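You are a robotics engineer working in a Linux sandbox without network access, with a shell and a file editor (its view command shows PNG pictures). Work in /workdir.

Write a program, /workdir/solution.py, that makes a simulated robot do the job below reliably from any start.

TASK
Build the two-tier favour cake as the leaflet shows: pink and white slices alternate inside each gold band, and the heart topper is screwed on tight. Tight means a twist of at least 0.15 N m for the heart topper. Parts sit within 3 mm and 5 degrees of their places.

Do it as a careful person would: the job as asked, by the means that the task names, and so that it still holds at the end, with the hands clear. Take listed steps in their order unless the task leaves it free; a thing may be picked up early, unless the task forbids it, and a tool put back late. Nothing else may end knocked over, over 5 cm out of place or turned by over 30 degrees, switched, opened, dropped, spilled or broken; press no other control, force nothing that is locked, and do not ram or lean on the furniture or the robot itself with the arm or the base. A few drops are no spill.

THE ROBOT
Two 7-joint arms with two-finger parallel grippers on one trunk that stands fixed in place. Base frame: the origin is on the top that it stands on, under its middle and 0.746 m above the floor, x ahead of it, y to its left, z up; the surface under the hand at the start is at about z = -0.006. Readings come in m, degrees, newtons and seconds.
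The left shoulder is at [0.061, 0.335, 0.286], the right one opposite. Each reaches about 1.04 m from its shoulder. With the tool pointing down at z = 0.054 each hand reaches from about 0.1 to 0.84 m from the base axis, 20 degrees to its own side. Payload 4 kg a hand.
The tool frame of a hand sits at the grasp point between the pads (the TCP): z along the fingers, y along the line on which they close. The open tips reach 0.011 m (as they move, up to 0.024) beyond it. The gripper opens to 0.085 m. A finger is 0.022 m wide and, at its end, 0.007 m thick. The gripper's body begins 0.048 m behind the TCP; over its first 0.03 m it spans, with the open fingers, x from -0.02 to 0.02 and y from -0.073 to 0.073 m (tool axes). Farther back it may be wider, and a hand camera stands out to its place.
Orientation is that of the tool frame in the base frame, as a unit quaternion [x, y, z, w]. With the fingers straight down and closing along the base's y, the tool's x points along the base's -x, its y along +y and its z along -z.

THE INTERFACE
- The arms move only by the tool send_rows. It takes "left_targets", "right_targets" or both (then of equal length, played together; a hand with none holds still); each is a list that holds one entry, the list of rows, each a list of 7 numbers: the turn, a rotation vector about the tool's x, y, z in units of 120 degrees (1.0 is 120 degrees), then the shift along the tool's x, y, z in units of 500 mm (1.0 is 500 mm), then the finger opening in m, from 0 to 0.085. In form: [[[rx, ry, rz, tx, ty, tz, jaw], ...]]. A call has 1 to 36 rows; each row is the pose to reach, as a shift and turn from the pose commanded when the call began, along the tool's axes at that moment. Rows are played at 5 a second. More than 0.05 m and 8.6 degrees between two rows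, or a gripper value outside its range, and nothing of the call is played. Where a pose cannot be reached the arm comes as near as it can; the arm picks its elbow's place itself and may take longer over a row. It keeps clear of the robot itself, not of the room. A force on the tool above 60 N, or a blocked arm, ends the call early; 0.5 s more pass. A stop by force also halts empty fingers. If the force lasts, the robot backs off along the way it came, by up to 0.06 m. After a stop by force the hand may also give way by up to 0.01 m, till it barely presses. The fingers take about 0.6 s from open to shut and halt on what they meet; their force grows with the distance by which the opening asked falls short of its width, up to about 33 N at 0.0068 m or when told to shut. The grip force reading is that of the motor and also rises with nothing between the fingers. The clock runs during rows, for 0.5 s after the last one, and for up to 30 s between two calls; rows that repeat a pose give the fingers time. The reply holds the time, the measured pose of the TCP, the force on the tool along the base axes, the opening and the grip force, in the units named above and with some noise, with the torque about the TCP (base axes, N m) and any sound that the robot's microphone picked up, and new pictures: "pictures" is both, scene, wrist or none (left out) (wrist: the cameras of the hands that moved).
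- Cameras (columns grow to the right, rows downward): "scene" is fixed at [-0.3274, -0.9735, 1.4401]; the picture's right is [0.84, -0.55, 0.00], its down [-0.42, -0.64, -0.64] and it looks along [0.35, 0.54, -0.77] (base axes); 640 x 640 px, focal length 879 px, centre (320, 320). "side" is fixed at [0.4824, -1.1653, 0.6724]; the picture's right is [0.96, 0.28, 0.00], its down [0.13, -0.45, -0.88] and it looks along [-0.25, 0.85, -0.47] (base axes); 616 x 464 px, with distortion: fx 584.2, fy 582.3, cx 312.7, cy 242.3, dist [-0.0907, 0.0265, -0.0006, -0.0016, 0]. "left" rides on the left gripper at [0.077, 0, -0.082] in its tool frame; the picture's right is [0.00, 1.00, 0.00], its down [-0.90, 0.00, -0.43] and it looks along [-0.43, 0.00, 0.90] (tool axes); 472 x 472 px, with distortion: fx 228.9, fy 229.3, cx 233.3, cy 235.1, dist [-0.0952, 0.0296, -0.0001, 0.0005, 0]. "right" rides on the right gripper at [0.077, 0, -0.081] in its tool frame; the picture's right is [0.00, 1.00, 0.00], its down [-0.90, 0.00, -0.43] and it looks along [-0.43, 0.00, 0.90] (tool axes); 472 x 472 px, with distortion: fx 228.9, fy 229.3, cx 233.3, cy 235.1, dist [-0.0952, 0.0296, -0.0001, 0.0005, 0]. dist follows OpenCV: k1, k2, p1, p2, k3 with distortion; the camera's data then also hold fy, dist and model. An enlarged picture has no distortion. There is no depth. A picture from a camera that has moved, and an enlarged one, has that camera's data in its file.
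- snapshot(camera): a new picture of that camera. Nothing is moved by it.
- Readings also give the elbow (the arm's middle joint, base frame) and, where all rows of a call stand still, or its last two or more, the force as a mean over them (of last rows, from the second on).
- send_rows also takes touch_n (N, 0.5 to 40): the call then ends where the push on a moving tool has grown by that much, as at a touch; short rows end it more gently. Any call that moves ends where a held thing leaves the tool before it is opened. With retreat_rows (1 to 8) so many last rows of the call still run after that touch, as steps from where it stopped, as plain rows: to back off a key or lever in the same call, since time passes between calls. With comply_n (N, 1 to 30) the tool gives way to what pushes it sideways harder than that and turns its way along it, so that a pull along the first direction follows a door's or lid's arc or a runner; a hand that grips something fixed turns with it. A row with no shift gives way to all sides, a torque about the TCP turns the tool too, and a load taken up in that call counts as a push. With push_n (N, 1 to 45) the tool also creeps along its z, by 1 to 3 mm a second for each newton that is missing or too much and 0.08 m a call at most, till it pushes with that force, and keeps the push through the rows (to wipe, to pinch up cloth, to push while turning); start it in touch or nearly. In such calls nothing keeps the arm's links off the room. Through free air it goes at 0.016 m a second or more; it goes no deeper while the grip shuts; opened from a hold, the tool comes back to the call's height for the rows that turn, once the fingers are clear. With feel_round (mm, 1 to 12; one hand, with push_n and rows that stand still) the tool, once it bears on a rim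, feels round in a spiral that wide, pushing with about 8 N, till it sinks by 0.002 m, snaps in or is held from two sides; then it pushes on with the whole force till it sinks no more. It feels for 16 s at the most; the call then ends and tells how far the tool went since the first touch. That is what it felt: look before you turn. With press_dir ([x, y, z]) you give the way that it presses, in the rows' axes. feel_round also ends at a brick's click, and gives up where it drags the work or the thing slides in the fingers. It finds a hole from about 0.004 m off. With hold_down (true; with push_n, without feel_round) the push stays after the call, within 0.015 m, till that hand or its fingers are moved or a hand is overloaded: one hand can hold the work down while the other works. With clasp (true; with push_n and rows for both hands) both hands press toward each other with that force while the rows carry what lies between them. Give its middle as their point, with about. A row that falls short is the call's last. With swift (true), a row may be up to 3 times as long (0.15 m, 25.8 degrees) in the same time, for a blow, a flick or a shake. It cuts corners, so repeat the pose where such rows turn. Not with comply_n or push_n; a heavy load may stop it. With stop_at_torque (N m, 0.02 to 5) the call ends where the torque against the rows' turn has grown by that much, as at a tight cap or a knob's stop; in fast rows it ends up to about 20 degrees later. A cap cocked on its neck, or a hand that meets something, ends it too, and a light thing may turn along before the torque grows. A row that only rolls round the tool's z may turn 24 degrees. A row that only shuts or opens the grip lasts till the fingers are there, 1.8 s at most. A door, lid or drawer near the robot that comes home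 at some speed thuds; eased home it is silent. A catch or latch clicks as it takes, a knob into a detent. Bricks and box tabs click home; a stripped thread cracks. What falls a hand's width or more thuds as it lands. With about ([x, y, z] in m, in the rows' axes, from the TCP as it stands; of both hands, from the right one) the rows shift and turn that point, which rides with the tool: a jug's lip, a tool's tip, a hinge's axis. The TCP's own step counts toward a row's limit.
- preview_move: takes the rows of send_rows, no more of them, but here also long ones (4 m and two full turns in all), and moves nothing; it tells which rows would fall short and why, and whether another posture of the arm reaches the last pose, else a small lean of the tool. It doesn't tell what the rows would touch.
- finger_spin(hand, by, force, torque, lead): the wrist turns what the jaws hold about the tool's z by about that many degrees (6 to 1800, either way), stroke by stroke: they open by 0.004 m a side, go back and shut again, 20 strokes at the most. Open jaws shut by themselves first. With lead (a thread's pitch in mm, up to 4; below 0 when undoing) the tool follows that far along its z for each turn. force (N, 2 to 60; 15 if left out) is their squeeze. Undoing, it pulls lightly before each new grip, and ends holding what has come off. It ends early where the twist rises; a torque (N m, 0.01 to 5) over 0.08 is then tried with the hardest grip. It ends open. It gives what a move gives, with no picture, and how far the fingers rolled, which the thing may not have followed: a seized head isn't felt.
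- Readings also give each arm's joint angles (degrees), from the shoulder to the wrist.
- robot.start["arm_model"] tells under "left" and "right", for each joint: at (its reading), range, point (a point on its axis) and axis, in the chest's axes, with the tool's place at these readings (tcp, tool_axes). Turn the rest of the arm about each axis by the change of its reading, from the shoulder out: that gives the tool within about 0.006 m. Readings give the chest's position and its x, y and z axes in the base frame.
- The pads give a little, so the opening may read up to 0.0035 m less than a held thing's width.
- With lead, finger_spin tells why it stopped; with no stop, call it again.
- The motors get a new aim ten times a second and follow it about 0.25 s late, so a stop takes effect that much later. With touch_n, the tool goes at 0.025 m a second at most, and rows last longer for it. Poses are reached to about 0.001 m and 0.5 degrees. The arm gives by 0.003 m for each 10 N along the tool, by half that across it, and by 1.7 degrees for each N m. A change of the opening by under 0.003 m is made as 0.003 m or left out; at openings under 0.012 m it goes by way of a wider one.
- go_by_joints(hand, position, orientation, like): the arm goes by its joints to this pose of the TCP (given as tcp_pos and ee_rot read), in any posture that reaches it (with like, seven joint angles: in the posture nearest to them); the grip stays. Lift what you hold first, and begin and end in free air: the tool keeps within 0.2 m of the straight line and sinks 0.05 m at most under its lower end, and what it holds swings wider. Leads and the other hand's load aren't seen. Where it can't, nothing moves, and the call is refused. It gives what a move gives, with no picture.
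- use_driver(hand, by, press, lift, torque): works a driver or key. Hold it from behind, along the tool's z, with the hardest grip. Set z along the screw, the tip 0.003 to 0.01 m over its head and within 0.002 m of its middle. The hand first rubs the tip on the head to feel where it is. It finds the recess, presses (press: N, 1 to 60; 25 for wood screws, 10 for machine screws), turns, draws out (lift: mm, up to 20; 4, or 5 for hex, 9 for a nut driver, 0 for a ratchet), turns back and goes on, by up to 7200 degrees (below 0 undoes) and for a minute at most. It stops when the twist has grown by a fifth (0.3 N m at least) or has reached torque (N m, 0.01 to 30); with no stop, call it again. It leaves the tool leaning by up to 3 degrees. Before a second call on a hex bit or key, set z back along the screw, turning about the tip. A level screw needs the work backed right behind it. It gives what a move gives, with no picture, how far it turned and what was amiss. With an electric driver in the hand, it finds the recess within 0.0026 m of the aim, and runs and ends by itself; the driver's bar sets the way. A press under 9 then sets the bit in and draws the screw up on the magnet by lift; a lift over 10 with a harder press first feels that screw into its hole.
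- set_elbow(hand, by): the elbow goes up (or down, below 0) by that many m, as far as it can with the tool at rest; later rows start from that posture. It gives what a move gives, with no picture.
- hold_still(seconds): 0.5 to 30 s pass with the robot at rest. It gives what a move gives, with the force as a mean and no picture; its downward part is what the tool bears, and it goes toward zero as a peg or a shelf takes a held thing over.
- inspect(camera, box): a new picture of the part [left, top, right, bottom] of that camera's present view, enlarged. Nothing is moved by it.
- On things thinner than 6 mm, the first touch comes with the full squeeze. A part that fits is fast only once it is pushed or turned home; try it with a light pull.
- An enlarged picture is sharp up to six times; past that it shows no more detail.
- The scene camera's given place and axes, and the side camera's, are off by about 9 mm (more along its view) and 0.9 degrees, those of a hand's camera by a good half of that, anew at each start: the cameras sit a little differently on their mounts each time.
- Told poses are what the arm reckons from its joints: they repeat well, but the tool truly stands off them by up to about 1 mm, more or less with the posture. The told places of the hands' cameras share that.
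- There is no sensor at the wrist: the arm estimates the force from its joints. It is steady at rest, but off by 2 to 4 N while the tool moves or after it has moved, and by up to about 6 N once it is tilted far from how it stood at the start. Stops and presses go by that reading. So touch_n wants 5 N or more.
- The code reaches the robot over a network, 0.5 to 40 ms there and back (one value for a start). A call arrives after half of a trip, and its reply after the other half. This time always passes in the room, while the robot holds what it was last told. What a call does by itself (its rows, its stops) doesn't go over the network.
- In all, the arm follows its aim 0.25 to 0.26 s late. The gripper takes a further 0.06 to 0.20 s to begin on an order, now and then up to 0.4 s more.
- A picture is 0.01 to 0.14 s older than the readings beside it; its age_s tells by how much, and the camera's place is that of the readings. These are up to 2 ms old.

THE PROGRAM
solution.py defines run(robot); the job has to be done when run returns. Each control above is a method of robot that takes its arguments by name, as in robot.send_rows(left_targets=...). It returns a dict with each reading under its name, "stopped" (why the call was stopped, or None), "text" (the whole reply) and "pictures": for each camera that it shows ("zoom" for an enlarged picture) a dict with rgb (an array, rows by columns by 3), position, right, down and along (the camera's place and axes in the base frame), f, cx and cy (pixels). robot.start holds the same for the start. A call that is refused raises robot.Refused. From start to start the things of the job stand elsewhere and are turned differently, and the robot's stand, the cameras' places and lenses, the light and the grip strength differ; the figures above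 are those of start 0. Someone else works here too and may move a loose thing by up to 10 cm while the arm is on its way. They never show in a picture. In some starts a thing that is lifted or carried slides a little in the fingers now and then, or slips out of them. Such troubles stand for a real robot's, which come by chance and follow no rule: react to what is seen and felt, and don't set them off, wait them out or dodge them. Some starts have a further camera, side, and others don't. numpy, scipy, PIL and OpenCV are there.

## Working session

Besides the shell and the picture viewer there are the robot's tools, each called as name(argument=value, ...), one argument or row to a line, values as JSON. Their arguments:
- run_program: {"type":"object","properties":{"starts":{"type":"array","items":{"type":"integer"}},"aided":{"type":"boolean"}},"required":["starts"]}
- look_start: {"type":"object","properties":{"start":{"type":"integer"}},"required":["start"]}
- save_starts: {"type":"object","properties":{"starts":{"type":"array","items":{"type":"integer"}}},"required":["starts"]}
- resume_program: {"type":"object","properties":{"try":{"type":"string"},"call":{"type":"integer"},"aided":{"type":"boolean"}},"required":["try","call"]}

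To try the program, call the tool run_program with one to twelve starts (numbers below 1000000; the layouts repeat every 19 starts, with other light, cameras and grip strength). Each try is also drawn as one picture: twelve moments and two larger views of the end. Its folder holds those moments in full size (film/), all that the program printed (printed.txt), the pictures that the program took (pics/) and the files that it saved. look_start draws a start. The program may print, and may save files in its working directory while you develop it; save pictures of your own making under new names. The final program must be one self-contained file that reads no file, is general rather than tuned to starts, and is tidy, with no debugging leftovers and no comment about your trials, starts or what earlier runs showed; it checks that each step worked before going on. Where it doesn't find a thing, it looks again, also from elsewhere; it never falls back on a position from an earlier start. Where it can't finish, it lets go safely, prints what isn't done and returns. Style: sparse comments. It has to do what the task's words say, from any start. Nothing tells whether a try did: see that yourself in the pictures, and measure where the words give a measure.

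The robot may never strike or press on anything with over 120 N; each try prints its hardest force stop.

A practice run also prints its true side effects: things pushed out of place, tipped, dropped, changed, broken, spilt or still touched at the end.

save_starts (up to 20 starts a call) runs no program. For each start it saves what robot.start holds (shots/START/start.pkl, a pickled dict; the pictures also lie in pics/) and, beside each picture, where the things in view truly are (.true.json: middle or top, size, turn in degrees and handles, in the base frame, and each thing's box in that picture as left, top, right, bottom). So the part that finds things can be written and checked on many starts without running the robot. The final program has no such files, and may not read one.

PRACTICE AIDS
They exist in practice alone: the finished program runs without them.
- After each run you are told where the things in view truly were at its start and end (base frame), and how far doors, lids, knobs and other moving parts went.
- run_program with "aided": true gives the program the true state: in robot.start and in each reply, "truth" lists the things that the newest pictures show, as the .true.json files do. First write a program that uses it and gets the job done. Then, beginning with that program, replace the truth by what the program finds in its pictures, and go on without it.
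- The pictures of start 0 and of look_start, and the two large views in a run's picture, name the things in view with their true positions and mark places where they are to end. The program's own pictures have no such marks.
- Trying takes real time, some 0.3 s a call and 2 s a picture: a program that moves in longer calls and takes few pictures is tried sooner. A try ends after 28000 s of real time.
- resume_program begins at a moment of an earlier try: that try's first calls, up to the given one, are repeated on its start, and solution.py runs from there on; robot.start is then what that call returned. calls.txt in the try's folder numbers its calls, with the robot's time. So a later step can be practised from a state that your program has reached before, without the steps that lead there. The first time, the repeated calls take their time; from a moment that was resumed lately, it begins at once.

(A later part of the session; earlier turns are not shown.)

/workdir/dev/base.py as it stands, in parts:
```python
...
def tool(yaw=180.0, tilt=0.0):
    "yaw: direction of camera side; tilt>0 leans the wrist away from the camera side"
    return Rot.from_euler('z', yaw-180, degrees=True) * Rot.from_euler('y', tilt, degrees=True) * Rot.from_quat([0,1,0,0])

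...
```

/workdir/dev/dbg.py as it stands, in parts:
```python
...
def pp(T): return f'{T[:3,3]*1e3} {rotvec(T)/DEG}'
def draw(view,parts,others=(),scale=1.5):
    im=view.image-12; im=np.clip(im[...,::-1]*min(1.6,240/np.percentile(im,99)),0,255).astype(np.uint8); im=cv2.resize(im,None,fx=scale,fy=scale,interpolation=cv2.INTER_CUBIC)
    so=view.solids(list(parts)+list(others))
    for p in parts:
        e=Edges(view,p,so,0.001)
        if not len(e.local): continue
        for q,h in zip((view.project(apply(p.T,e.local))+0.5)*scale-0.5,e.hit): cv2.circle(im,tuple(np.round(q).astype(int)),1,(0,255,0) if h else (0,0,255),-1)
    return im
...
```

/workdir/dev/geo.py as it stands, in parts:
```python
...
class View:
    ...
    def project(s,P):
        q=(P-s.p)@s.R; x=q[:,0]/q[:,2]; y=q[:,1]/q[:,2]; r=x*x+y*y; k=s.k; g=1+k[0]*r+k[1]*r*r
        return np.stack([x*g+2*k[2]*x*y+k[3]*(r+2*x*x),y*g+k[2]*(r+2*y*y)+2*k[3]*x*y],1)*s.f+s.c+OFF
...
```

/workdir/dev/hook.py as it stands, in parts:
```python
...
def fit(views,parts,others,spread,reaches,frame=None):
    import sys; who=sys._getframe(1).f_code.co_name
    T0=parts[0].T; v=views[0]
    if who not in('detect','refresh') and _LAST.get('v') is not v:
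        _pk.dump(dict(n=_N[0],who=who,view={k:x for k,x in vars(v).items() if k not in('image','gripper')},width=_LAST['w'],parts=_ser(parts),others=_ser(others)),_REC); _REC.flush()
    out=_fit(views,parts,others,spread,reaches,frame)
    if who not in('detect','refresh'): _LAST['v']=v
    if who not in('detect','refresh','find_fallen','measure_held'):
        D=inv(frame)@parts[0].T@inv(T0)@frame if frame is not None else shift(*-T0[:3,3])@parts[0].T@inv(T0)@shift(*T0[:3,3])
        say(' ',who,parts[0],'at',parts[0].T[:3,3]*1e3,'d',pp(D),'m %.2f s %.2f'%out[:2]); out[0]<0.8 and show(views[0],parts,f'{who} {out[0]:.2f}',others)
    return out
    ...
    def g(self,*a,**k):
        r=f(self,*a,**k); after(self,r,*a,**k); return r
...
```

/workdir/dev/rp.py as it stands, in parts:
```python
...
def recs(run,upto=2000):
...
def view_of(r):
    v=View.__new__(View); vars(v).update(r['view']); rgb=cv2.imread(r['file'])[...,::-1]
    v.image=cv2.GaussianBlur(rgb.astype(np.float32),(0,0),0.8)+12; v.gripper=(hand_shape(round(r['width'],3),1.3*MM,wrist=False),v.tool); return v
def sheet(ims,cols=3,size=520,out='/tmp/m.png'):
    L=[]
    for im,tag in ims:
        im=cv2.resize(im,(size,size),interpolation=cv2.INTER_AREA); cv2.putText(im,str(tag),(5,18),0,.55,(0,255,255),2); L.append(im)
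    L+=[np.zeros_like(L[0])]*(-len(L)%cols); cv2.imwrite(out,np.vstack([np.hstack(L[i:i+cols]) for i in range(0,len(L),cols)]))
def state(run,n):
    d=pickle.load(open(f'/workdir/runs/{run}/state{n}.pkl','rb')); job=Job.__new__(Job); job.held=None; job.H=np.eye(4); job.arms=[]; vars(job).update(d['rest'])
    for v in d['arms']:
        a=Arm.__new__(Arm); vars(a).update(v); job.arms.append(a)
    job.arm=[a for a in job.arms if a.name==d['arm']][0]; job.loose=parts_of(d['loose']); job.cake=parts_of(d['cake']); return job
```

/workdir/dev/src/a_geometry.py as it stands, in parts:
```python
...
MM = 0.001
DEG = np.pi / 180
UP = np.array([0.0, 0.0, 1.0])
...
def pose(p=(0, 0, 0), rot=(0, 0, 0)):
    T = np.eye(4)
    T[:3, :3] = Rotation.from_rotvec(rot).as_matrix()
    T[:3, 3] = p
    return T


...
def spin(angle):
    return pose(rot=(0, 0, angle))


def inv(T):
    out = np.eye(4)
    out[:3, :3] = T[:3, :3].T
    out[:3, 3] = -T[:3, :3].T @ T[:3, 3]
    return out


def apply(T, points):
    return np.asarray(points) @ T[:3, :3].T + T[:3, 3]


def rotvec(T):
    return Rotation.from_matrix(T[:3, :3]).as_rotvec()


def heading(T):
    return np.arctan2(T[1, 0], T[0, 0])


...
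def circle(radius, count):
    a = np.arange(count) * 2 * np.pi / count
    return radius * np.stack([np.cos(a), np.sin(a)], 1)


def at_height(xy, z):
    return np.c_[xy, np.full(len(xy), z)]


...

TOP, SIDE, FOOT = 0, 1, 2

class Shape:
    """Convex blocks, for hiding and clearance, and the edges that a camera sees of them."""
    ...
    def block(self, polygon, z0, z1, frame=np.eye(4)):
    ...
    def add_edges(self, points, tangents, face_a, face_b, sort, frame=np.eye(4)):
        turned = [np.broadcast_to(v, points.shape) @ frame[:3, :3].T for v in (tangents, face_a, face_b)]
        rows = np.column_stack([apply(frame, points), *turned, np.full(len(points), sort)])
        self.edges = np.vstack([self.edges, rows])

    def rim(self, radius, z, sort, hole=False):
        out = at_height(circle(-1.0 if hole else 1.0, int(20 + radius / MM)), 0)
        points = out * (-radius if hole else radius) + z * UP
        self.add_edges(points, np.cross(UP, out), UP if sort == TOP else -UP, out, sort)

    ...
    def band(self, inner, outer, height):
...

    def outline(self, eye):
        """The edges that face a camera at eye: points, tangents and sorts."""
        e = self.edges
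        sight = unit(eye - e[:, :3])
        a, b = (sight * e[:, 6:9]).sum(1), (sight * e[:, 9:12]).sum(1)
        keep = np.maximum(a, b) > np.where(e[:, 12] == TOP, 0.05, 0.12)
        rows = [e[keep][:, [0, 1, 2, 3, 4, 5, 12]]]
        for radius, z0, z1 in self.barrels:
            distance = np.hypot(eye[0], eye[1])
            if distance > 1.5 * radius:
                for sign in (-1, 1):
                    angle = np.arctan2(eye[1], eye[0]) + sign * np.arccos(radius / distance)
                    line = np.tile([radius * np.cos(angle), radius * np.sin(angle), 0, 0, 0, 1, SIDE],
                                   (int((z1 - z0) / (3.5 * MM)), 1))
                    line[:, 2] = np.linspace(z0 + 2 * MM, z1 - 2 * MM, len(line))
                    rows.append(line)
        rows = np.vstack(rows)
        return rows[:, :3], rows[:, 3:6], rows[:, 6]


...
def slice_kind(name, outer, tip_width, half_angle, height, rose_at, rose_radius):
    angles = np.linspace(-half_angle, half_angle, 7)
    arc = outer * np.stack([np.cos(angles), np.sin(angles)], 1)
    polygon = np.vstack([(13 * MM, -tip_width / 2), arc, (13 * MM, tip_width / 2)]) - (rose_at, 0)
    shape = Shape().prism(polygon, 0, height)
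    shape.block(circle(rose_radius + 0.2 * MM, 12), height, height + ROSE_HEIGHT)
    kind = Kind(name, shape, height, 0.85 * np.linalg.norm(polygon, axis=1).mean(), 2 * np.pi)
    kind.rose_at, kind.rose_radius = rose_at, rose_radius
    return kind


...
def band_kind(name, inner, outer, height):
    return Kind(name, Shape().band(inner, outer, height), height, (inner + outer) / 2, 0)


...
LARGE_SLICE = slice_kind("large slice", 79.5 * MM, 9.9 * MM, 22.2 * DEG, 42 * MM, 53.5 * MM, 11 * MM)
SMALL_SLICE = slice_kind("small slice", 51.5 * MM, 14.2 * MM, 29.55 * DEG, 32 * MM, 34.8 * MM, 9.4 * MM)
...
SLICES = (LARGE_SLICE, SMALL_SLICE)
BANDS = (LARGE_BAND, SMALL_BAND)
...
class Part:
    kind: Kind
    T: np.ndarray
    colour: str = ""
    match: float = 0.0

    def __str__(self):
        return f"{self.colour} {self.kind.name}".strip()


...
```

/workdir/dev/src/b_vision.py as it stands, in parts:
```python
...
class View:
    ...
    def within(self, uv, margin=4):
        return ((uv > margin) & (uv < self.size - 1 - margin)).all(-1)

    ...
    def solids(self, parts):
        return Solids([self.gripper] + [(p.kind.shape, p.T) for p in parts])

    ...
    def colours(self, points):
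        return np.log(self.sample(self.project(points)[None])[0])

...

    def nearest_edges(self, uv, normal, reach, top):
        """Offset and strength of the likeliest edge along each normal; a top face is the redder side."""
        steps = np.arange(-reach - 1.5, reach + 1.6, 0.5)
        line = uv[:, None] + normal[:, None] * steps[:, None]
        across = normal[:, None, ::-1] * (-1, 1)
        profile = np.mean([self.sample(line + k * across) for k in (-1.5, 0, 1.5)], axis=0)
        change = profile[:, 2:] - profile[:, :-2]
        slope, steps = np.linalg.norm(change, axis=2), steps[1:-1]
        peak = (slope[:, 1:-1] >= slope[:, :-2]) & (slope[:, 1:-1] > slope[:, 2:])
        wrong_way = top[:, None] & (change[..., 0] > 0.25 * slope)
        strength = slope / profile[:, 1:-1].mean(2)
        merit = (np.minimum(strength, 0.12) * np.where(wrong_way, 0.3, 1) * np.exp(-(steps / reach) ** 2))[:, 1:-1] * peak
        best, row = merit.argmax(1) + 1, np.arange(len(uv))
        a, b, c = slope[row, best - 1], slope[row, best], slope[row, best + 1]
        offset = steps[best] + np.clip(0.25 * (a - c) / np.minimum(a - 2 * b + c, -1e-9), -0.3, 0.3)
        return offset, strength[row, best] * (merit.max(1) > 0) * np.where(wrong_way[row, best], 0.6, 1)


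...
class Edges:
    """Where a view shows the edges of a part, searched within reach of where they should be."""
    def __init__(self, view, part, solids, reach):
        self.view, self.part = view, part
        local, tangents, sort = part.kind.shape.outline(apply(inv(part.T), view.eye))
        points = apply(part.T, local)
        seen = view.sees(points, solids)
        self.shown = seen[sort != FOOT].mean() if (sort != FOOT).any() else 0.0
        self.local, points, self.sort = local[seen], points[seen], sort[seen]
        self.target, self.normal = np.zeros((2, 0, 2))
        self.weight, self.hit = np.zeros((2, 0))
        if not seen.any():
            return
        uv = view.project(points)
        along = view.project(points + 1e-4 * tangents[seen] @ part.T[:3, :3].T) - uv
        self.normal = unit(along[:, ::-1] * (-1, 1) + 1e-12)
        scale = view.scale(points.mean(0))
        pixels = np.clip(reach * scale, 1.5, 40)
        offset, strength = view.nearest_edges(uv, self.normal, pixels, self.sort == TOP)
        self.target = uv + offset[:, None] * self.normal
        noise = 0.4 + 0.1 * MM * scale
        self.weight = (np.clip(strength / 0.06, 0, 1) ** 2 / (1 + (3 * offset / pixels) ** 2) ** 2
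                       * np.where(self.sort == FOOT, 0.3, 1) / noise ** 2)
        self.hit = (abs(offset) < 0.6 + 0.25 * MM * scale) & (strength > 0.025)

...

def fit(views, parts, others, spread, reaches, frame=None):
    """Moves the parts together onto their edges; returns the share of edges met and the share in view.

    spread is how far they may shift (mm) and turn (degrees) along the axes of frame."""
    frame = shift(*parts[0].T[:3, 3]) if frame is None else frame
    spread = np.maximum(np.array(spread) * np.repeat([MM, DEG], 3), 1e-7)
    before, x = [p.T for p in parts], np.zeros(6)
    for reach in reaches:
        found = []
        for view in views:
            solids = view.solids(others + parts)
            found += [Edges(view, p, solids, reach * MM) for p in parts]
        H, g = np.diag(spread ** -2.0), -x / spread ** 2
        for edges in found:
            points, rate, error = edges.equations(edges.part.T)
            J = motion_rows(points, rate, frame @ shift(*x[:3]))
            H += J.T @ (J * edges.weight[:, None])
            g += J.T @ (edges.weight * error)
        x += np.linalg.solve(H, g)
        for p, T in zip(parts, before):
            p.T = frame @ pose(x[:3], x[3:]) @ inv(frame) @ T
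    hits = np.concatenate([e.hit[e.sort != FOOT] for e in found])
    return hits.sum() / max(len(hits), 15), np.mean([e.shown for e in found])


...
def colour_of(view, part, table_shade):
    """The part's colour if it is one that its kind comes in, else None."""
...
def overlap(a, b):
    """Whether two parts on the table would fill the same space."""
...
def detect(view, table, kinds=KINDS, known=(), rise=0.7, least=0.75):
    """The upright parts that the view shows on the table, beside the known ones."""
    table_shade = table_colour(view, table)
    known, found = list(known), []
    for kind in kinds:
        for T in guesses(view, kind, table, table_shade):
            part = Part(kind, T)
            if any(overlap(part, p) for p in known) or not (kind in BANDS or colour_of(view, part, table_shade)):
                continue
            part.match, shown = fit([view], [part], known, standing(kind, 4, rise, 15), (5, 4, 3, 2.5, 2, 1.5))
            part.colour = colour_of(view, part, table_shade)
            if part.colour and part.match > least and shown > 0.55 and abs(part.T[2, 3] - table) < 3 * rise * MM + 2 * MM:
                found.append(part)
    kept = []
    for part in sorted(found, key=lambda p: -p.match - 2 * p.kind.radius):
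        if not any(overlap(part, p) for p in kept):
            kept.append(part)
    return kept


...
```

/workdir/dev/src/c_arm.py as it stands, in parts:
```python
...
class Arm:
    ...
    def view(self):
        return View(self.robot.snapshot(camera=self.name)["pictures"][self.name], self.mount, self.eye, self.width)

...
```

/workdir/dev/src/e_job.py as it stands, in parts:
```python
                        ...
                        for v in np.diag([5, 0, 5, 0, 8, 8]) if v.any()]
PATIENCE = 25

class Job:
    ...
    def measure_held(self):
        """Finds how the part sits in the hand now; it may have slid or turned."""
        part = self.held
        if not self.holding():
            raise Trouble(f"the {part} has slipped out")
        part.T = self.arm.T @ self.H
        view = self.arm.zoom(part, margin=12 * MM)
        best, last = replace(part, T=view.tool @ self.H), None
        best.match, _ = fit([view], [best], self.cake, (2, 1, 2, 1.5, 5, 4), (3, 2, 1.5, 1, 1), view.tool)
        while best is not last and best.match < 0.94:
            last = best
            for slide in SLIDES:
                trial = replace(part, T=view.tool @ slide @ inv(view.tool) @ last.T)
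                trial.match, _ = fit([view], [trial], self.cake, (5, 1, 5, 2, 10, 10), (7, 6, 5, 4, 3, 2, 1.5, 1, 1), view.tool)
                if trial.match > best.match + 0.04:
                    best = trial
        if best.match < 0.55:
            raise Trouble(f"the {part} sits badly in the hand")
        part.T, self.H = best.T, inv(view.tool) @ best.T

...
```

View /tmp/m.png

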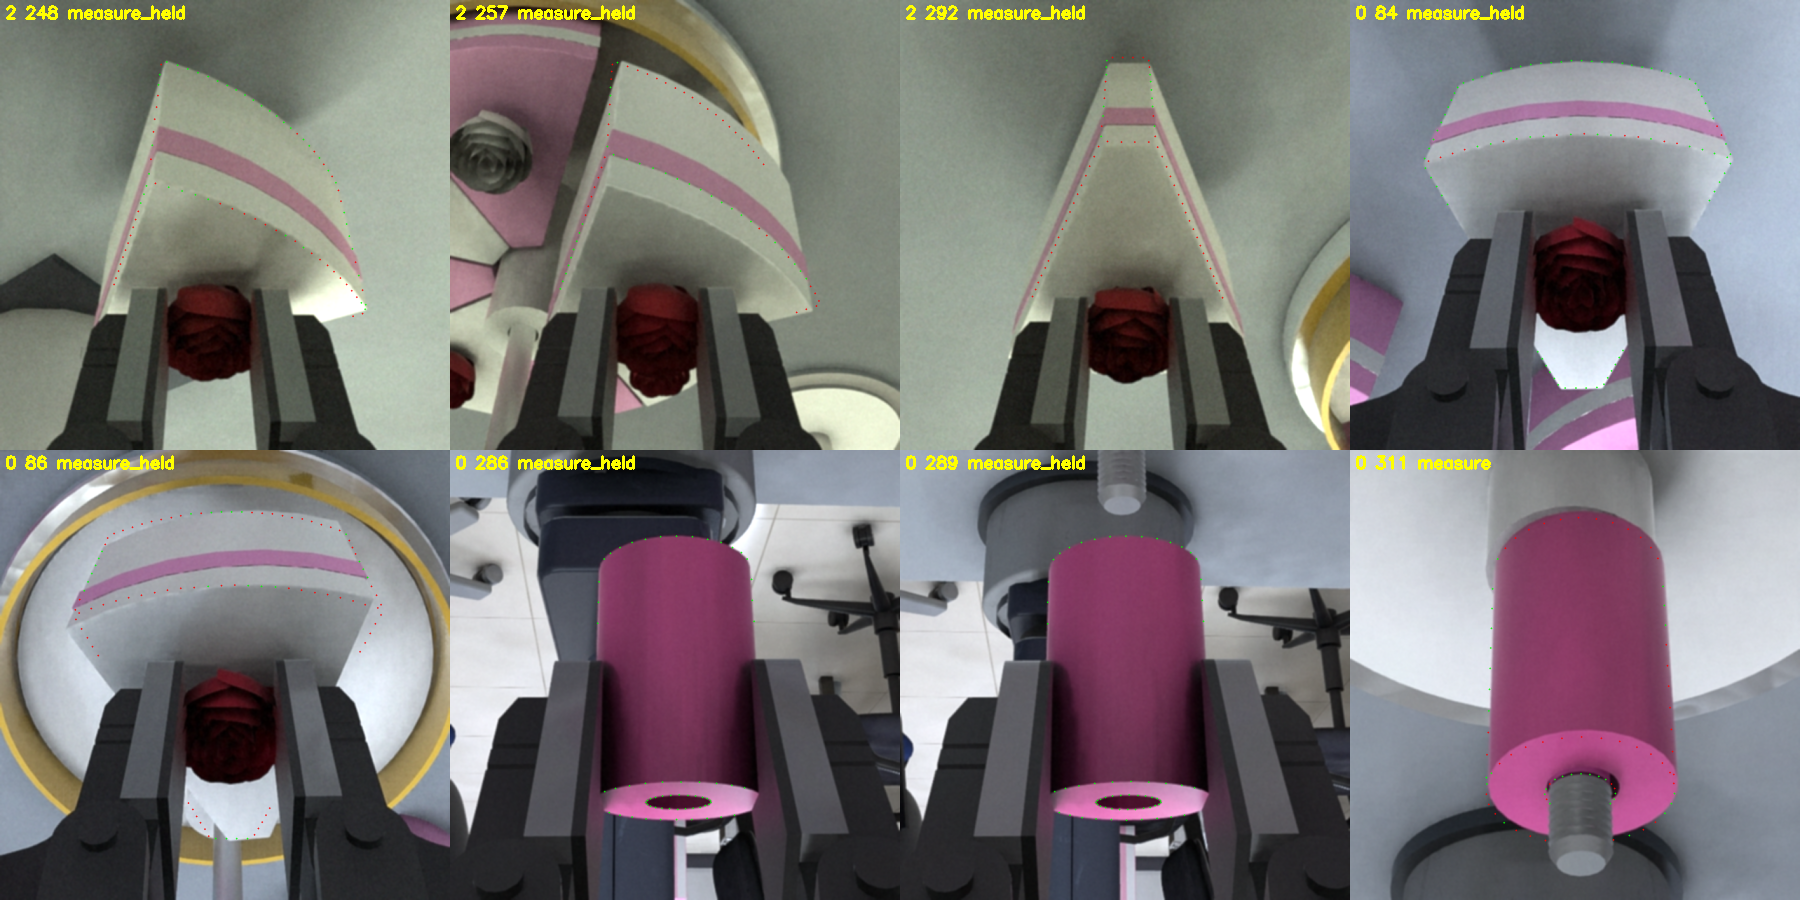

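```bash
cd /workdir/dev; cat > t.py <<'E'
from rp import *
for run in ('014_start0','014_start2'):
  for r in recs(run,300):
    p=r['part']
    if p.kind is not LARGE_SLICE or r['who']=='measure_cake': continue
    v=view_of(r)
    m=fit([v],[p],r['others'],(.5,.5,.3,0,0,1),(2,1.5,1,1))
    e=apply(inv(p.T),v.eye); slope=(e[0]-26)/(e[2]-21)
    if m[0]<0.85 or slope<0.25 or abs(e[1])>10 or r['who']=='measure': continue
    z=np.arange(-3,46,0.1)*MM; out=[]
    C=np.mean([v.colours(apply(p.T,np.c_[np.full(len(z),79.5*MM*np.cos(a)-53.5*MM),np.full(len(z),79.5*MM*np.sin(a)),z])) for a in np.array([-14.8,-7.4,0,7.4,14.8])*DEG],0)
    c=C[:,0]-C[:,1]; g=ndimage.gaussian_filter1d(c,4,order=1)*(1 if p.colour=='white' else -1); k=(z>8*MM)&(z<38*MM)
    print(r['n'],p.colour,'slope %.2f'%slope,'%.1f %.1f'%(z[k][g[k].argmax()]/MM,z[k][g[k].argmin()]/MM))
E
OMP_NUM_THREADS=1 python t.py | sort -k4 | awk 'NR%2'; python - <<'E'
import sys; sys.path.insert(0,'/workdir/dev')
from rp import *
print([ (str(p),(p.T[:2,3]*1e3).round()) for p in state('014_start0',311).loose])
E
```

```text
168 pink slope 1.24 24.4 33.0
172 pink slope 1.24 24.9 33.8
105 pink slope 1.24 25.1 33.4
84 white slope 1.24 25.3 33.2
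126 white slope 1.24 25.4 33.3
190 pink slope 1.24 25.4 33.4
84 white slope 1.24 25.5 33.3
150 white slope 1.24 25.8 33.5
129 white slope 1.24 25.9 33.7
238 white slope 1.24 26.0 33.8
[('white small slice', array([ 126., -252.])), ('white small slice', array([ 192., -155.])), ('pink small slice', array([  80., -139.])), ('gold small band', array([ 375., -227.])), ('pink small slice', array([ 267., -308.])), ('pink small slice', array([ 256., -158.])), ('white small slice', array([ 242., -237.])), ('red heart topper', array([ 285., -428.]))]
```

```bash
cd /workdir/dev; cat > t.py <<'E'
from rp import *
ims=[]
for r in recs('014_start0',110):
    if r['n']==105:
        im=cv2.imread(r['file']); print(im.shape); ims+=[(im[60:220,20:180],'a'),(im[60:220,300:460],'b')]
for r in recs('014_start2',300):
    if r['n']==292:
        im=cv2.imread(r['file']); ims+=[(im[50:210,160:320],'c')]
job=state('014_start0',311)
n=0
for r in recs('014_start0',330):
    if r['n']<311: continue
    v=view_of(r)
    for p in job.loose:
        if p.kind is SMALL_SLICE:
            uv=v.project(apply(p.T,p.kind.shape.cloud))
            if v.within(uv).all() and n<3:
                c=uv.mean(0).astype(int); h=int(np.ptp(uv,axis=0).max()/2+5); im=cv2.imread(r['file']); ims.append((im[max(c[1]-h,0):c[1]+h,max(c[0]-h,0):c[0]+h],r['n'])); n+=1
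sheet([(cv2.resize(i,(450,450),interpolation=cv2.INTER_CUBIC),t) for i,t in ims],3,450)
E
OMP_NUM_THREADS=1 python t.py
```

```text
(472, 472, 3)
```

View /tmp/m.png

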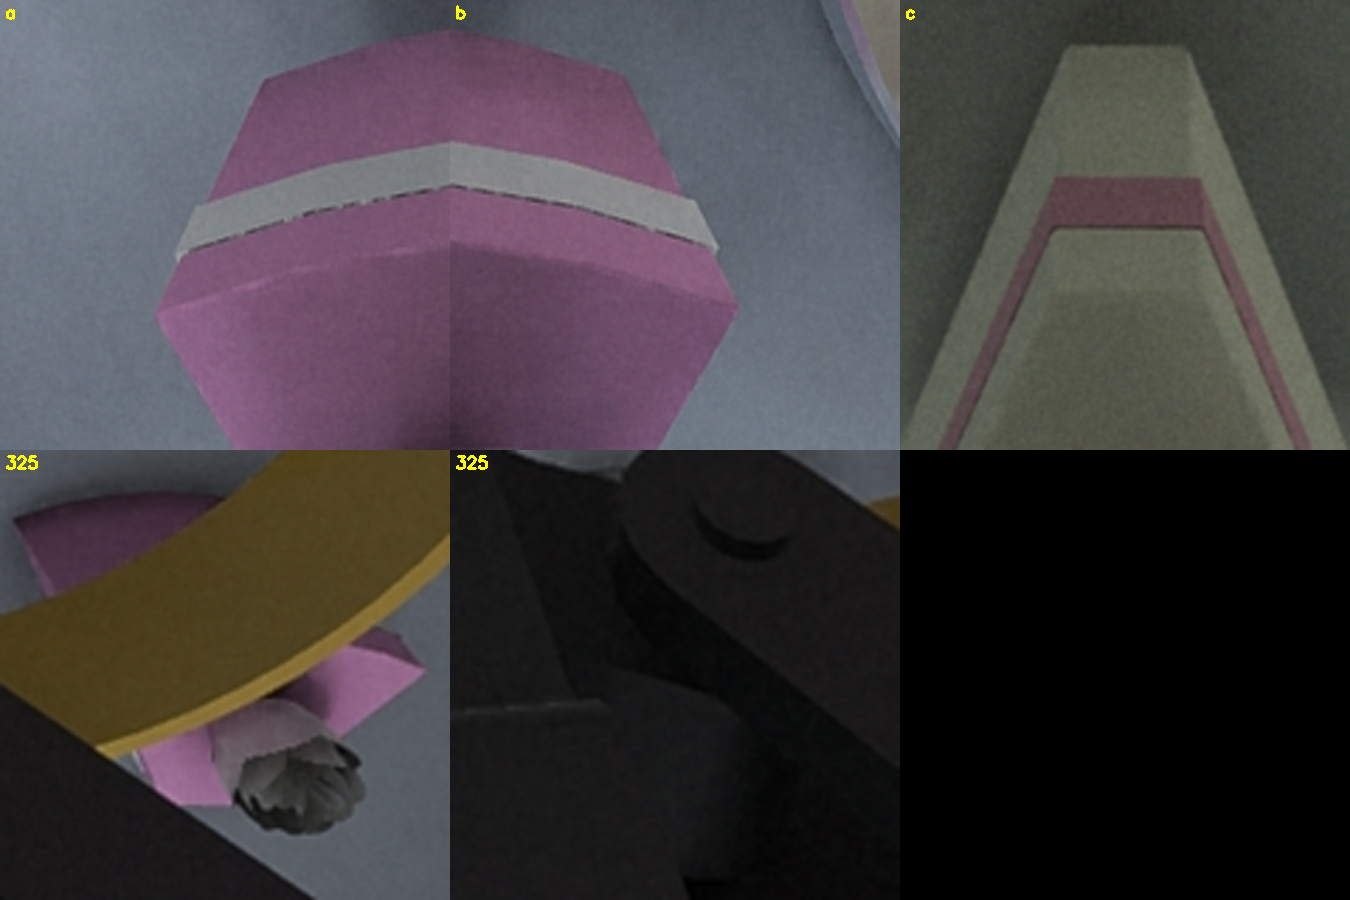

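```bash
cd /workdir/dev; python - <<'E'
g=open('src/a_geometry.py').read()
g=g.replace("TOP, SIDE, FOOT = 0, 1, 2","TOP, SIDE, FOOT, STRIPE = range(4)")
a=g.index("    def rim(self"); b=g.index("    def outline(self")
g=g[:a]+'''    def rim(self, radius, z, sort, face=UP, hole=False):
        out = at_height(circle(-1.0 if hole else 1.0, int(20 + radius / MM)), 0)
        points = out * (-radius if hole else radius) + z * UP
        self.add_edges(points, np.cross(UP, out), face, out, sort)

    def prism(self, polygon, z0, z1, frame=np.eye(4), sorts=(TOP, FOOT), stripe=None):
        polygon = np.asarray(polygon, float)
        normals = self.block(polygon, z0, z1, frame)
        for a, b, out, before in zip(polygon, np.roll(polygon, -1, 0), normals, np.roll(normals, 1, 0)):
            count = max(2, int(np.linalg.norm(b - a) / (2.2 * MM)))
            xy = a + (b - a) * (np.arange(count)[:, None] + 0.5) / count
            along = np.cross(UP, out)
            self.add_edges(at_height(xy, z1), along, UP, out, sorts[0], frame)
            self.add_edges(at_height(xy, z0), along, -UP, out, sorts[1], frame)
            if stripe:
                self.add_edges(at_height(xy[::2], stripe[0]) + 0.3 * MM * out, -along, out, out, STRIPE)
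                self.add_edges(at_height(xy[1::2], stripe[1]), along, out, out, STRIPE)
            if out @ before < 0.7 and z1 - z0 > 10 * MM:
                points = np.r_[a, 0] + np.linspace(z0 + 2 * MM, z1 - 2 * MM, 10)[:, None] * UP
                self.add_edges(points, UP, out, before, SIDE, frame)
        return self

    def cylinder(self, radius, z0, z1, hole=0.0, foot=True, top=TOP):
        outer = circle(radius, 12 if radius < 20 * MM else 24 if hole else 32)
        if hole:
            inner = outer * (hole + 0.15 * MM) / radius
            for i in range(len(outer)):
                self.block([inner[i - 1], outer[i - 1], outer[i], inner[i]], z0, z1)
        else:
            self.block(outer, z0, z1)
        for r in {radius, hole} - {0.0}:
            self.rim(r, z1, top, UP, r == hole)
            if foot:
                self.rim(r, z0, FOOT, -UP, r == hole)
        if z1 - z0 > 12 * MM and radius < 20 * MM:
            self.barrels.append((radius, z0, z1))
        self.cloud = np.unique(self.cloud, axis=0)
        return self

'''+g[b:]
g=g.replace("keep = np.maximum(a, b) > np.where(e[:, 12] == TOP, 0.05, 0.12)","bore = (e[:, :2] * e[:, 9:11]).sum(1) < 0\n        keep = np.maximum(a, b) > np.where(bore, 0, np.take([0.05, 0.12, 0.12, 0.25], e[:, 12].astype(int)))")
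g=g.replace("Shape().band(inner, outer, height)","Shape().cylinder(outer, 0, height, hole=inner)")
g=g.replace("Shape().prism(polygon, 0, height)","Shape().prism(polygon, 0, height, stripe=(0.62 * height, 0.8 * height))")
open('src/a_geometry.py','w').write(g)
v=open('src/b_vision.py').read()
v=v.replace('''reach, top):
        """Offset and strength of the likeliest edge along each normal; a top face is the redder side."""''','''reach, falling):
        """Offset and strength of the likeliest edge along each normal; falling marks the colours that should drop."""''')
v=v.replace("wrong_way = top[:, None] & (change[..., 0] > 0.25 * slope)","wrong_way = (change * falling[:, None]).sum(2) > 0.25 * slope")
v=v.replace("        offset, strength = view.nearest_edges(uv, self.normal, pixels, self.sort == TOP)","""        lit = np.linalg.norm(apply(part.T, part.kind.height * UP) - view.tool[:3, 3]) > 50 * MM
        falling = np.c_[lit * (self.sort == TOP), {"white": 1, "pink": -1}.get(part.colour, 0) * (self.sort == STRIPE),
                        np.zeros(len(uv))]
        offset, strength = view.nearest_edges(uv, self.normal, pixels, falling)""")
v=v.replace('''            if any(overlap(part, p) for p in known) or not (kind in BANDS or colour_of(view, part, table_shade)):
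                continue''','''            part.colour = "gold" if kind in BANDS else colour_of(view, part, table_shade)
            if not part.colour or any(overlap(part, p) for p in known):
                continue''')
v+='''

SLIDES = [np.eye(4)] + [pose(sign * v[:3] * MM, sign * v[3:] * DEG) for v in np.diag([4, 0, 4, 0, 7, 7])[::-1]
                        for sign in (1, -1) if v.any()]


def fit_held(view, part, others):
    """The part as it sits in the hand; it counts as having slid only if that explains the view clearly better."""
    best, last = replace(part), None
    best.match, _ = fit([view], [best], others, (0.4, 0.4, 0.3, 0.1, 0.1, 0.4), (2.5, 2, 1.5, 1, 1), view.tool)
    while best is not last and best.match < 0.88:
        last = best
        for slide in SLIDES:
            trial = replace(part, T=view.tool @ slide @ inv(view.tool) @ last.T)
            fit([view], [trial], others, (1, 0.3, 1, 0.2, 1.5, 3), (7, 7, 6, 5, 4, 3), view.tool)
            trial.match, _ = fit([view], [trial], others, (1, 0.3, 1, 0.2, 1, 3), (2.5, 2, 1.5, 1, 1), view.tool, part.T)
            if trial.match > max(best.match, last.match + 0.12):
                best = trial
    return best
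'''
v=v.replace("def fit(views, parts, others, spread, reaches, frame=None):","def fit(views, parts, others, spread, reaches, frame=None, anchor=None):")
v=v.replace("    before, x = [p.T for p in parts], np.zeros(6)\n","""    before = [p.T for p in parts] if anchor is None else [anchor]
    away = inv(frame) @ parts[0].T @ inv(before[0]) @ frame
    x = np.r_[away[:3, 3], rotvec(away)]
""")
open('src/b_vision.py','w').write(v)
E
cat > tb.py <<'E'
from rp import *
import time
rng=np.random.default_rng(0); bad=n=0
for run in sys.argv[1:]:
  for r in recs(run,330 if '014' in run else 2000):
    if r['who']!='measure_held' or (run=='014_start1' and r['n']>41 and r['n']!=115) or (run=='014_start2' and (248<r['n']<280 or r['n']==294)): continue
    v=view_of(r); p=r['part']; t=time.time(); b=fit_held(v,p,r['others']); t=time.time()-t
    D=inv(v.tool)@b.T@inv(p.T)@v.tool; errs=[]
    for k in range(2):
        s=rng.uniform(-1,1,4); axis=b.T@spin(s[3]*9*DEG)@inv(b.T) if p.kind in SLICES else np.eye(4)
        q=replace(p,T=v.tool@pose((4*MM*s[0]*k,0,4*MM*s[1]*k),(0,6*DEG*s[2]*(k or p.kind not in SLICES),0))@inv(v.tool)@axis@b.T)
        c=fit_held(v,q,r['others']); E=inv(b.T)@c.T
        pts=p.kind.shape.cloud; 
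        if not p.kind.period: E=E@spin(-heading(E))
        errs.append(np.linalg.norm(apply(E,pts)-pts,axis=1).max()*1e3)
    n+=2; bad+=sum(e>1.2 for e in errs)
    if max(errs)>1.2 or b.match<0.8 or np.linalg.norm(D[:3,3])>1.3*MM: print(run[-2:],r['n'],p,pp(D),'m %.2f t %.1f'%(b.match,t),np.array(errs))
print(bad,n)
E
OMP_NUM_THREADS=1 python tb.py 014_start0 014_start1 > /tmp/a.txt & OMP_NUM_THREADS=1 python tb.py 014_start2; wait; cat /tmp/a.txt
```

```text
t2 38 white long pillar [0.6 0.5 0.1] [-0.   0.1  0. ] m 0.99 t 0.0 [6.7 0.1]
t2 43 white long pillar [-0.  0.  0.] [-0.  -0.  -0.1] m 1.00 t 0.0 [0.1 2. ]
t2 169 pink large slice [0.4 0.3 0.3] [-0.   0.1 -0.2] m 0.85 t 0.2 [3.7 3.6]
t2 227 pink large slice [ 0.8 -0.8  0.6] [-0.   0.1 -0.2] m 0.91 t 0.0 [0.9 2.3]
t2 229 pink large slice [ 0.2  0.  -0.1] [-0.1 -0.   0.2] m 0.93 t 0.0 [2.5 0.6]
t2 248 white large slice [ 0.6 -0.1  0. ] [ 0.  -0.  -0.3] m 0.81 t 0.3 [1.5 5. ]
t2 292 white large slice [2.  0.2 2.7] [ 0.1 -1.3  0.2] m 0.86 t 0.4 [1.9 2.9]
t2 313 white tier plate [ 0.1 -0.4  0.1] [ 0.   0.2 -0. ] m 0.78 t 0.3 [0.8 0.9]
t2 318 white tier plate [ 0.1 -0.  -0.1] [ 0.  0. -0.] m 0.81 t 0.3 [1.5 0.1]
11 48
t0 149 white large slice [-0.1  0.   0. ] [-0.   0.1  0. ] m 0.84 t 0.2 [7.9 4.5]
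t0 168 pink large slice [-0.3 -0.1 -0.2] [ 0.   0.1 -0.1] m 0.89 t 0.0 [3.4 3.1]
t0 171 pink large slice [-0.   0.   0.1] [ 0.  -0.  -0.1] m 0.95 t 0.0 [0.1 7.7]
t0 211 pink large slice [-0.5 -1.  -0. ] [ 0.1  0.1 -0.4] m 0.87 t 0.3 [0.9 2.1]
t0 213 pink large slice [ 0.1 -0.  -0.1] [-0.   0.   0.1] m 0.94 t 0.0 [2.1 0.6]
t0 284 pink short pillar [-0.6  0.2 -0.1] [-0.  -0.   0.4] m 1.00 t 0.0 [0.2 6.1]
t1 38 white long pillar [ 0.2 -0.4 -0.1] [-0.   0.  -0.4] m 0.98 t 0.0 [1.7 2.7]
t1 40 white long pillar [ 0.1 -0.  -0. ] [-0.  -0.2 -0.5] m 0.94 t 0.0 [3.  3.3]
12 68
```

```bash
cd /workdir/dev; python - <<'E'
g=open('src/a_geometry.py').read()
g=g.replace("    match: float = 0.0\n","    match: float = 0.0\n    in_hand: bool = False\n"); open('src/a_geometry.py','w').write(g)
v=open('src/b_vision.py').read()
v=v.replace("self.weight, self.hit = np.zeros((2, 0))","self.weight, self.hit, self.merit = np.zeros((3, 0))")
v=v.replace("* np.where(self.sort == FOOT, 0.3, 1) / noise ** 2)","* np.where(self.sort == FOOT, 1 if part.in_hand else 0.3, 1) / noise ** 2)")
v=v.replace("        self.hit = (abs","        self.merit = np.clip(strength / 0.05, 0, 1) / (1 + (offset / (0.7 + 0.15 * MM * scale)) ** 2)\n        self.hit = (abs")
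a=v.index("SLIDES = [")
v=v[:a]+'''SLIDES = [pose((x * MM, 0, z * MM), (0, pitch * DEG, roll * DEG))
          for (x, z), pitch, roll in product(((0, 0), (4, 0), (-4, 0), (0, 4), (0, -4)), (0, -6, 6), (0, -7, 7))]


def fit_held(view, part, others):
    """The part as it sits in the hand; it counts as having slid only if that explains the view clearly better."""
    def merit(p):
        merits = Edges(view, p, view.solids(others + [p]), 1 * MM).merit
        return merits.sum() / max(len(merits), 15)

    still = replace(part, in_hand=True)
    still.match, _ = fit([view], [still], others, (0.4, 0.4, 0.3, 0.1, 0.15, 0.4), (2.5, 2, 1.5, 1, 1), view.tool)
    trials = [replace(still, T=view.tool @ slide @ inv(view.tool) @ part.T) for slide in SLIDES]
    trials = trials[:1 if still.match > 0.9 else None:1 if part.kind in SLICES else 3]
    for trial in trials:
        fit([view], [trial], others, (1, 0.3, 1, 0.2, 1.5, 3), (6, 5, 4, 3), view.tool)
        trial.match, _ = fit([view], [trial], others, (1, 0.3, 1, 0.2, 1, 3), (3, 2.5, 2, 1.5, 1, 1), view.tool, part.T)
    return max(trials + [still], key=lambda p: merit(p) + 0.06 * (p is still))
'''
open('src/b_vision.py','w').write(v)
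E
sed -i "s/fit_held(v,p,r\['others'\])/fit_held(v,p,O)/; s/fit_held(v,q,r\['others'\])/fit_held(v,q,O)/; s/v=view_of(r); p=r\['part'\];/v=view_of(r); p=r['part']; O=r['others'] if p.kind in BANDS else [];/" tb.py
OMP_NUM_THREADS=1 python tb.py 014_start0 014_start1 > /tmp/a.txt & OMP_NUM_THREADS=1 python tb.py 014_start2; wait; cat /tmp/a.txt
cat > t.py <<'E'
from rp import *
ims=[]
for run,ns in (('014_start2',(169,248,292)),('014_start0',(86,149,211))):
  for r in recs(run,320):
    if r['n'] in ns: v=view_of(r); ims.append((draw(v,[fit_held(v,r['part'],[])]),f"{run[-1]} {r['n']} {r['who']}"))
sheet(ims,3,600)
E
OMP_NUM_THREADS=1 python t.py
```

```text
t2 38 white long pillar [0.6 0.5 0.1] [-0.   0.1  0. ] m 0.99 t 0.0 [6.7 0.1]
t2 40 white long pillar [-0.   0.   0.1] [-0. -0. -0.] m 1.00 t 0.0 [2.8 0.3]
t2 43 white long pillar [-0.  0.  0.] [-0.  -0.1 -0.1] m 1.00 t 0.0 [ 3.  13.1]
t2 169 pink large slice [0.4 0.3 0.3] [-0.   0.2 -0.2] m 0.85 t 0.1 [3.7 0.5]
t2 172 pink large slice [0.2 0.  0.1] [ 0.  -0.1  0. ] m 0.92 t 0.0 [0.  6.6]
t2 227 pink large slice [ 0.8 -0.8  0.6] [-0.   0.1 -0.2] m 0.91 t 0.0 [0.9 1.9]
t2 229 pink large slice [ 0.2  0.  -0. ] [-0.1 -0.2  0.2] m 0.93 t 0.0 [2.3 0.4]
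t2 248 white large slice [ 0.6 -0.1  0.1] [ 0.1 -0.1 -0.4] m 0.81 t 0.1 [1.4 4.9]
t2 292 white large slice [1.4 0.1 0.6] [-0.   1.2  0.2] m 0.72 t 0.1 [7.9 7.1]
12 48
t0 43 white long pillar [-0.  0.  0.] [ 0.  -0.  -0.1] m 1.00 t 0.0 [0.  5.2]
t0 149 white large slice [-0.1  0.  -0. ] [-0.   0.1  0. ] m 0.83 t 0.1 [3.  4.2]
t0 168 pink large slice [-0.4 -0.1 -0.2] [ 0.   0.1 -0.1] m 0.89 t 0.1 [3.4 0.4]
t0 171 pink large slice [0.  0.  0.1] [ 0.  -0.  -0.1] m 0.95 t 0.0 [0.1 7.6]
t0 211 pink large slice [-0.5 -1.   0. ] [ 0.1  0.1 -0.4] m 0.87 t 0.1 [0.8 1.7]
t0 213 pink large slice [ 0.1 -0.  -0.1] [-0.  -0.   0.1] m 0.95 t 0.0 [1.8 0.4]
t0 284 pink short pillar [-0.7  0.2  0. ] [-0.  -0.1  0.4] m 1.00 t 0.0 [9.1 0.3]
t0 286 pink short pillar [ 0. -0. -0.] [ 0.  -0.  -0.2] m 1.00 t 0.0 [ 0.  13.2]
t1 38 white long pillar [ 0.2 -0.4 -0.1] [-0.   0.1 -0.4] m 0.98 t 0.0 [2.1 2.3]
t1 40 white long pillar [ 0.1 -0.  -0.1] [-0.1 -0.5 -0.6] m 0.94 t 0.0 [3.2 0.5]
t1 115 white long pillar [0.1 0.1 0. ] [-0.  -0.1  0. ] m 1.00 t 0.0 [0.2 5.3]
13 68
```

View /tmp/m.png

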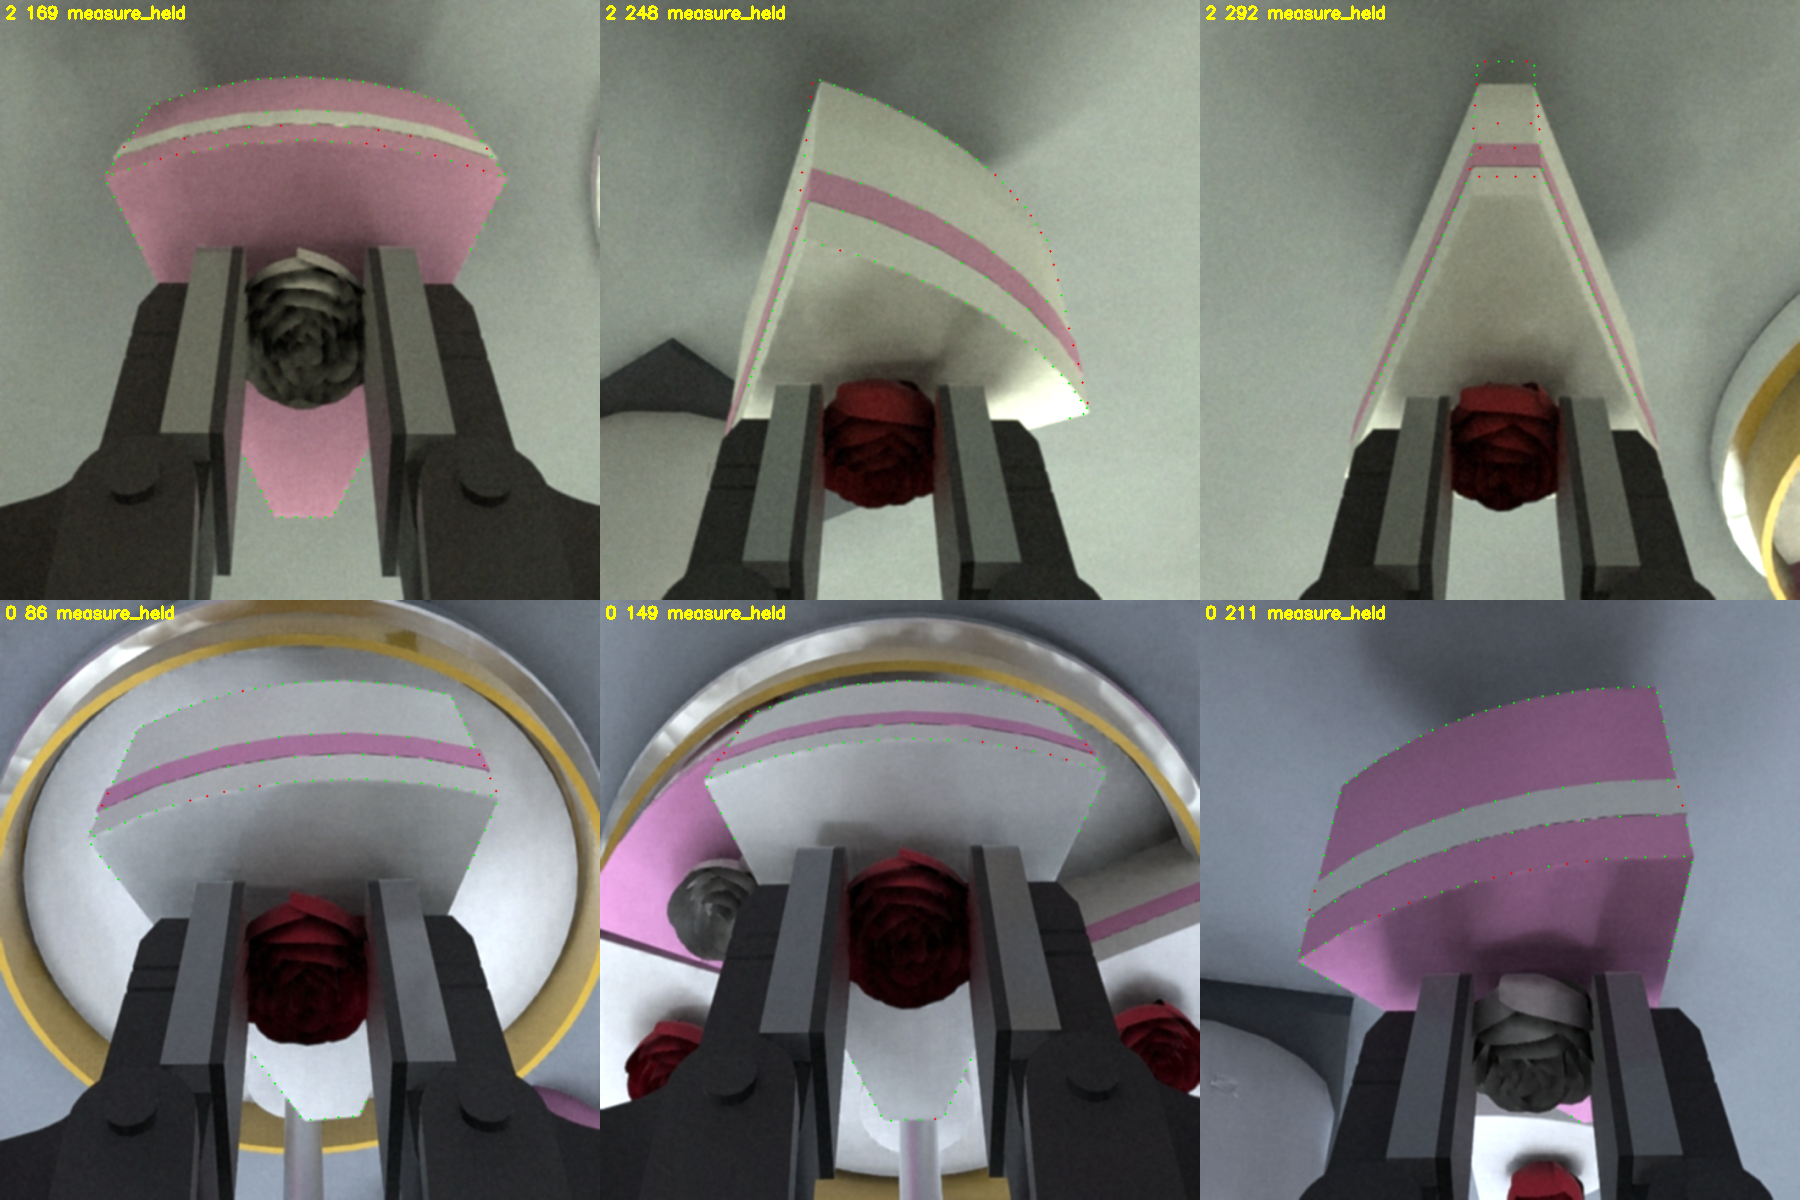

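```bash
cd /workdir/dev; python - <<'E'
g=open('src/a_geometry.py').read()
g=g.replace("[0.05, 0.12, 0.12, 0.25]","[0.05, 0.08, 0.08, 0.08]"); open('src/a_geometry.py','w').write(g)
s=open('src/e_job.py').read()
a=s.index("SLIDES = ["); b=s.index("PATIENCE")
s=s[:a]+s[b:]
a=s.index("        best, last = replace(part, T=view.tool @ self.H)"); b=s.index("        if best.match < 0.55")
s=s[:a]+"        best = fit_held(view, replace(part, T=view.tool @ self.H), self.cake if part.kind in BANDS else [])\n"+s[b:]
open('src/e_job.py','w').write(s)
E
OMP_NUM_THREADS=1 python tb.py 014_start0 014_start1 > /tmp/a.txt & OMP_NUM_THREADS=1 python tb.py 014_start2; wait; cat /tmp/a.txt
```

```text
t2 38 white long pillar [0.6 0.5 0.1] [-0.   0.1  0. ] m 0.99 t 0.0 [6.7 0.1]
t2 43 white long pillar [-0.  0.  0.] [-0.  -0.1 -0.1] m 1.00 t 0.0 [0.7 2. ]
t2 227 pink large slice [ 0.8 -0.8  0.6] [-0.   0.1 -0.2] m 0.91 t 0.0 [0.9 1.9]
t2 229 pink large slice [ 0.2  0.  -0. ] [-0.1 -0.2  0.2] m 0.93 t 0.0 [2.8 0.4]
t2 248 white large slice [-0.7  0.8  1.8] [0.3 0.2 0.3] m 0.91 t 0.7 [0.6 1.5]
t2 292 white large slice [-1.2  0.2  0.2] [-0.1 -0.2  0.1] m 0.82 t 0.8 [1.5 0.4]
6 48
t0 171 pink large slice [0.  0.  0.1] [ 0. -0. -0.] m 0.94 t 0.0 [0.1 7.8]
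t0 211 pink large slice [-0.5 -1.   0. ] [ 0.1  0.1 -0.4] m 0.87 t 0.7 [0.8 1.7]
t0 213 pink large slice [ 0.1 -0.  -0.1] [-0.  -0.   0.1] m 0.95 t 0.0 [1.9 0.4]
t1 38 white long pillar [ 0.2 -0.4 -0.1] [-0.   0.1 -0.4] m 0.98 t 0.0 [2.1 9.2]
t1 40 white long pillar [ 0.1 -0.  -0.1] [-0.1 -0.5 -0.6] m 0.94 t 0.0 [3.2 0.5]
6 68
```

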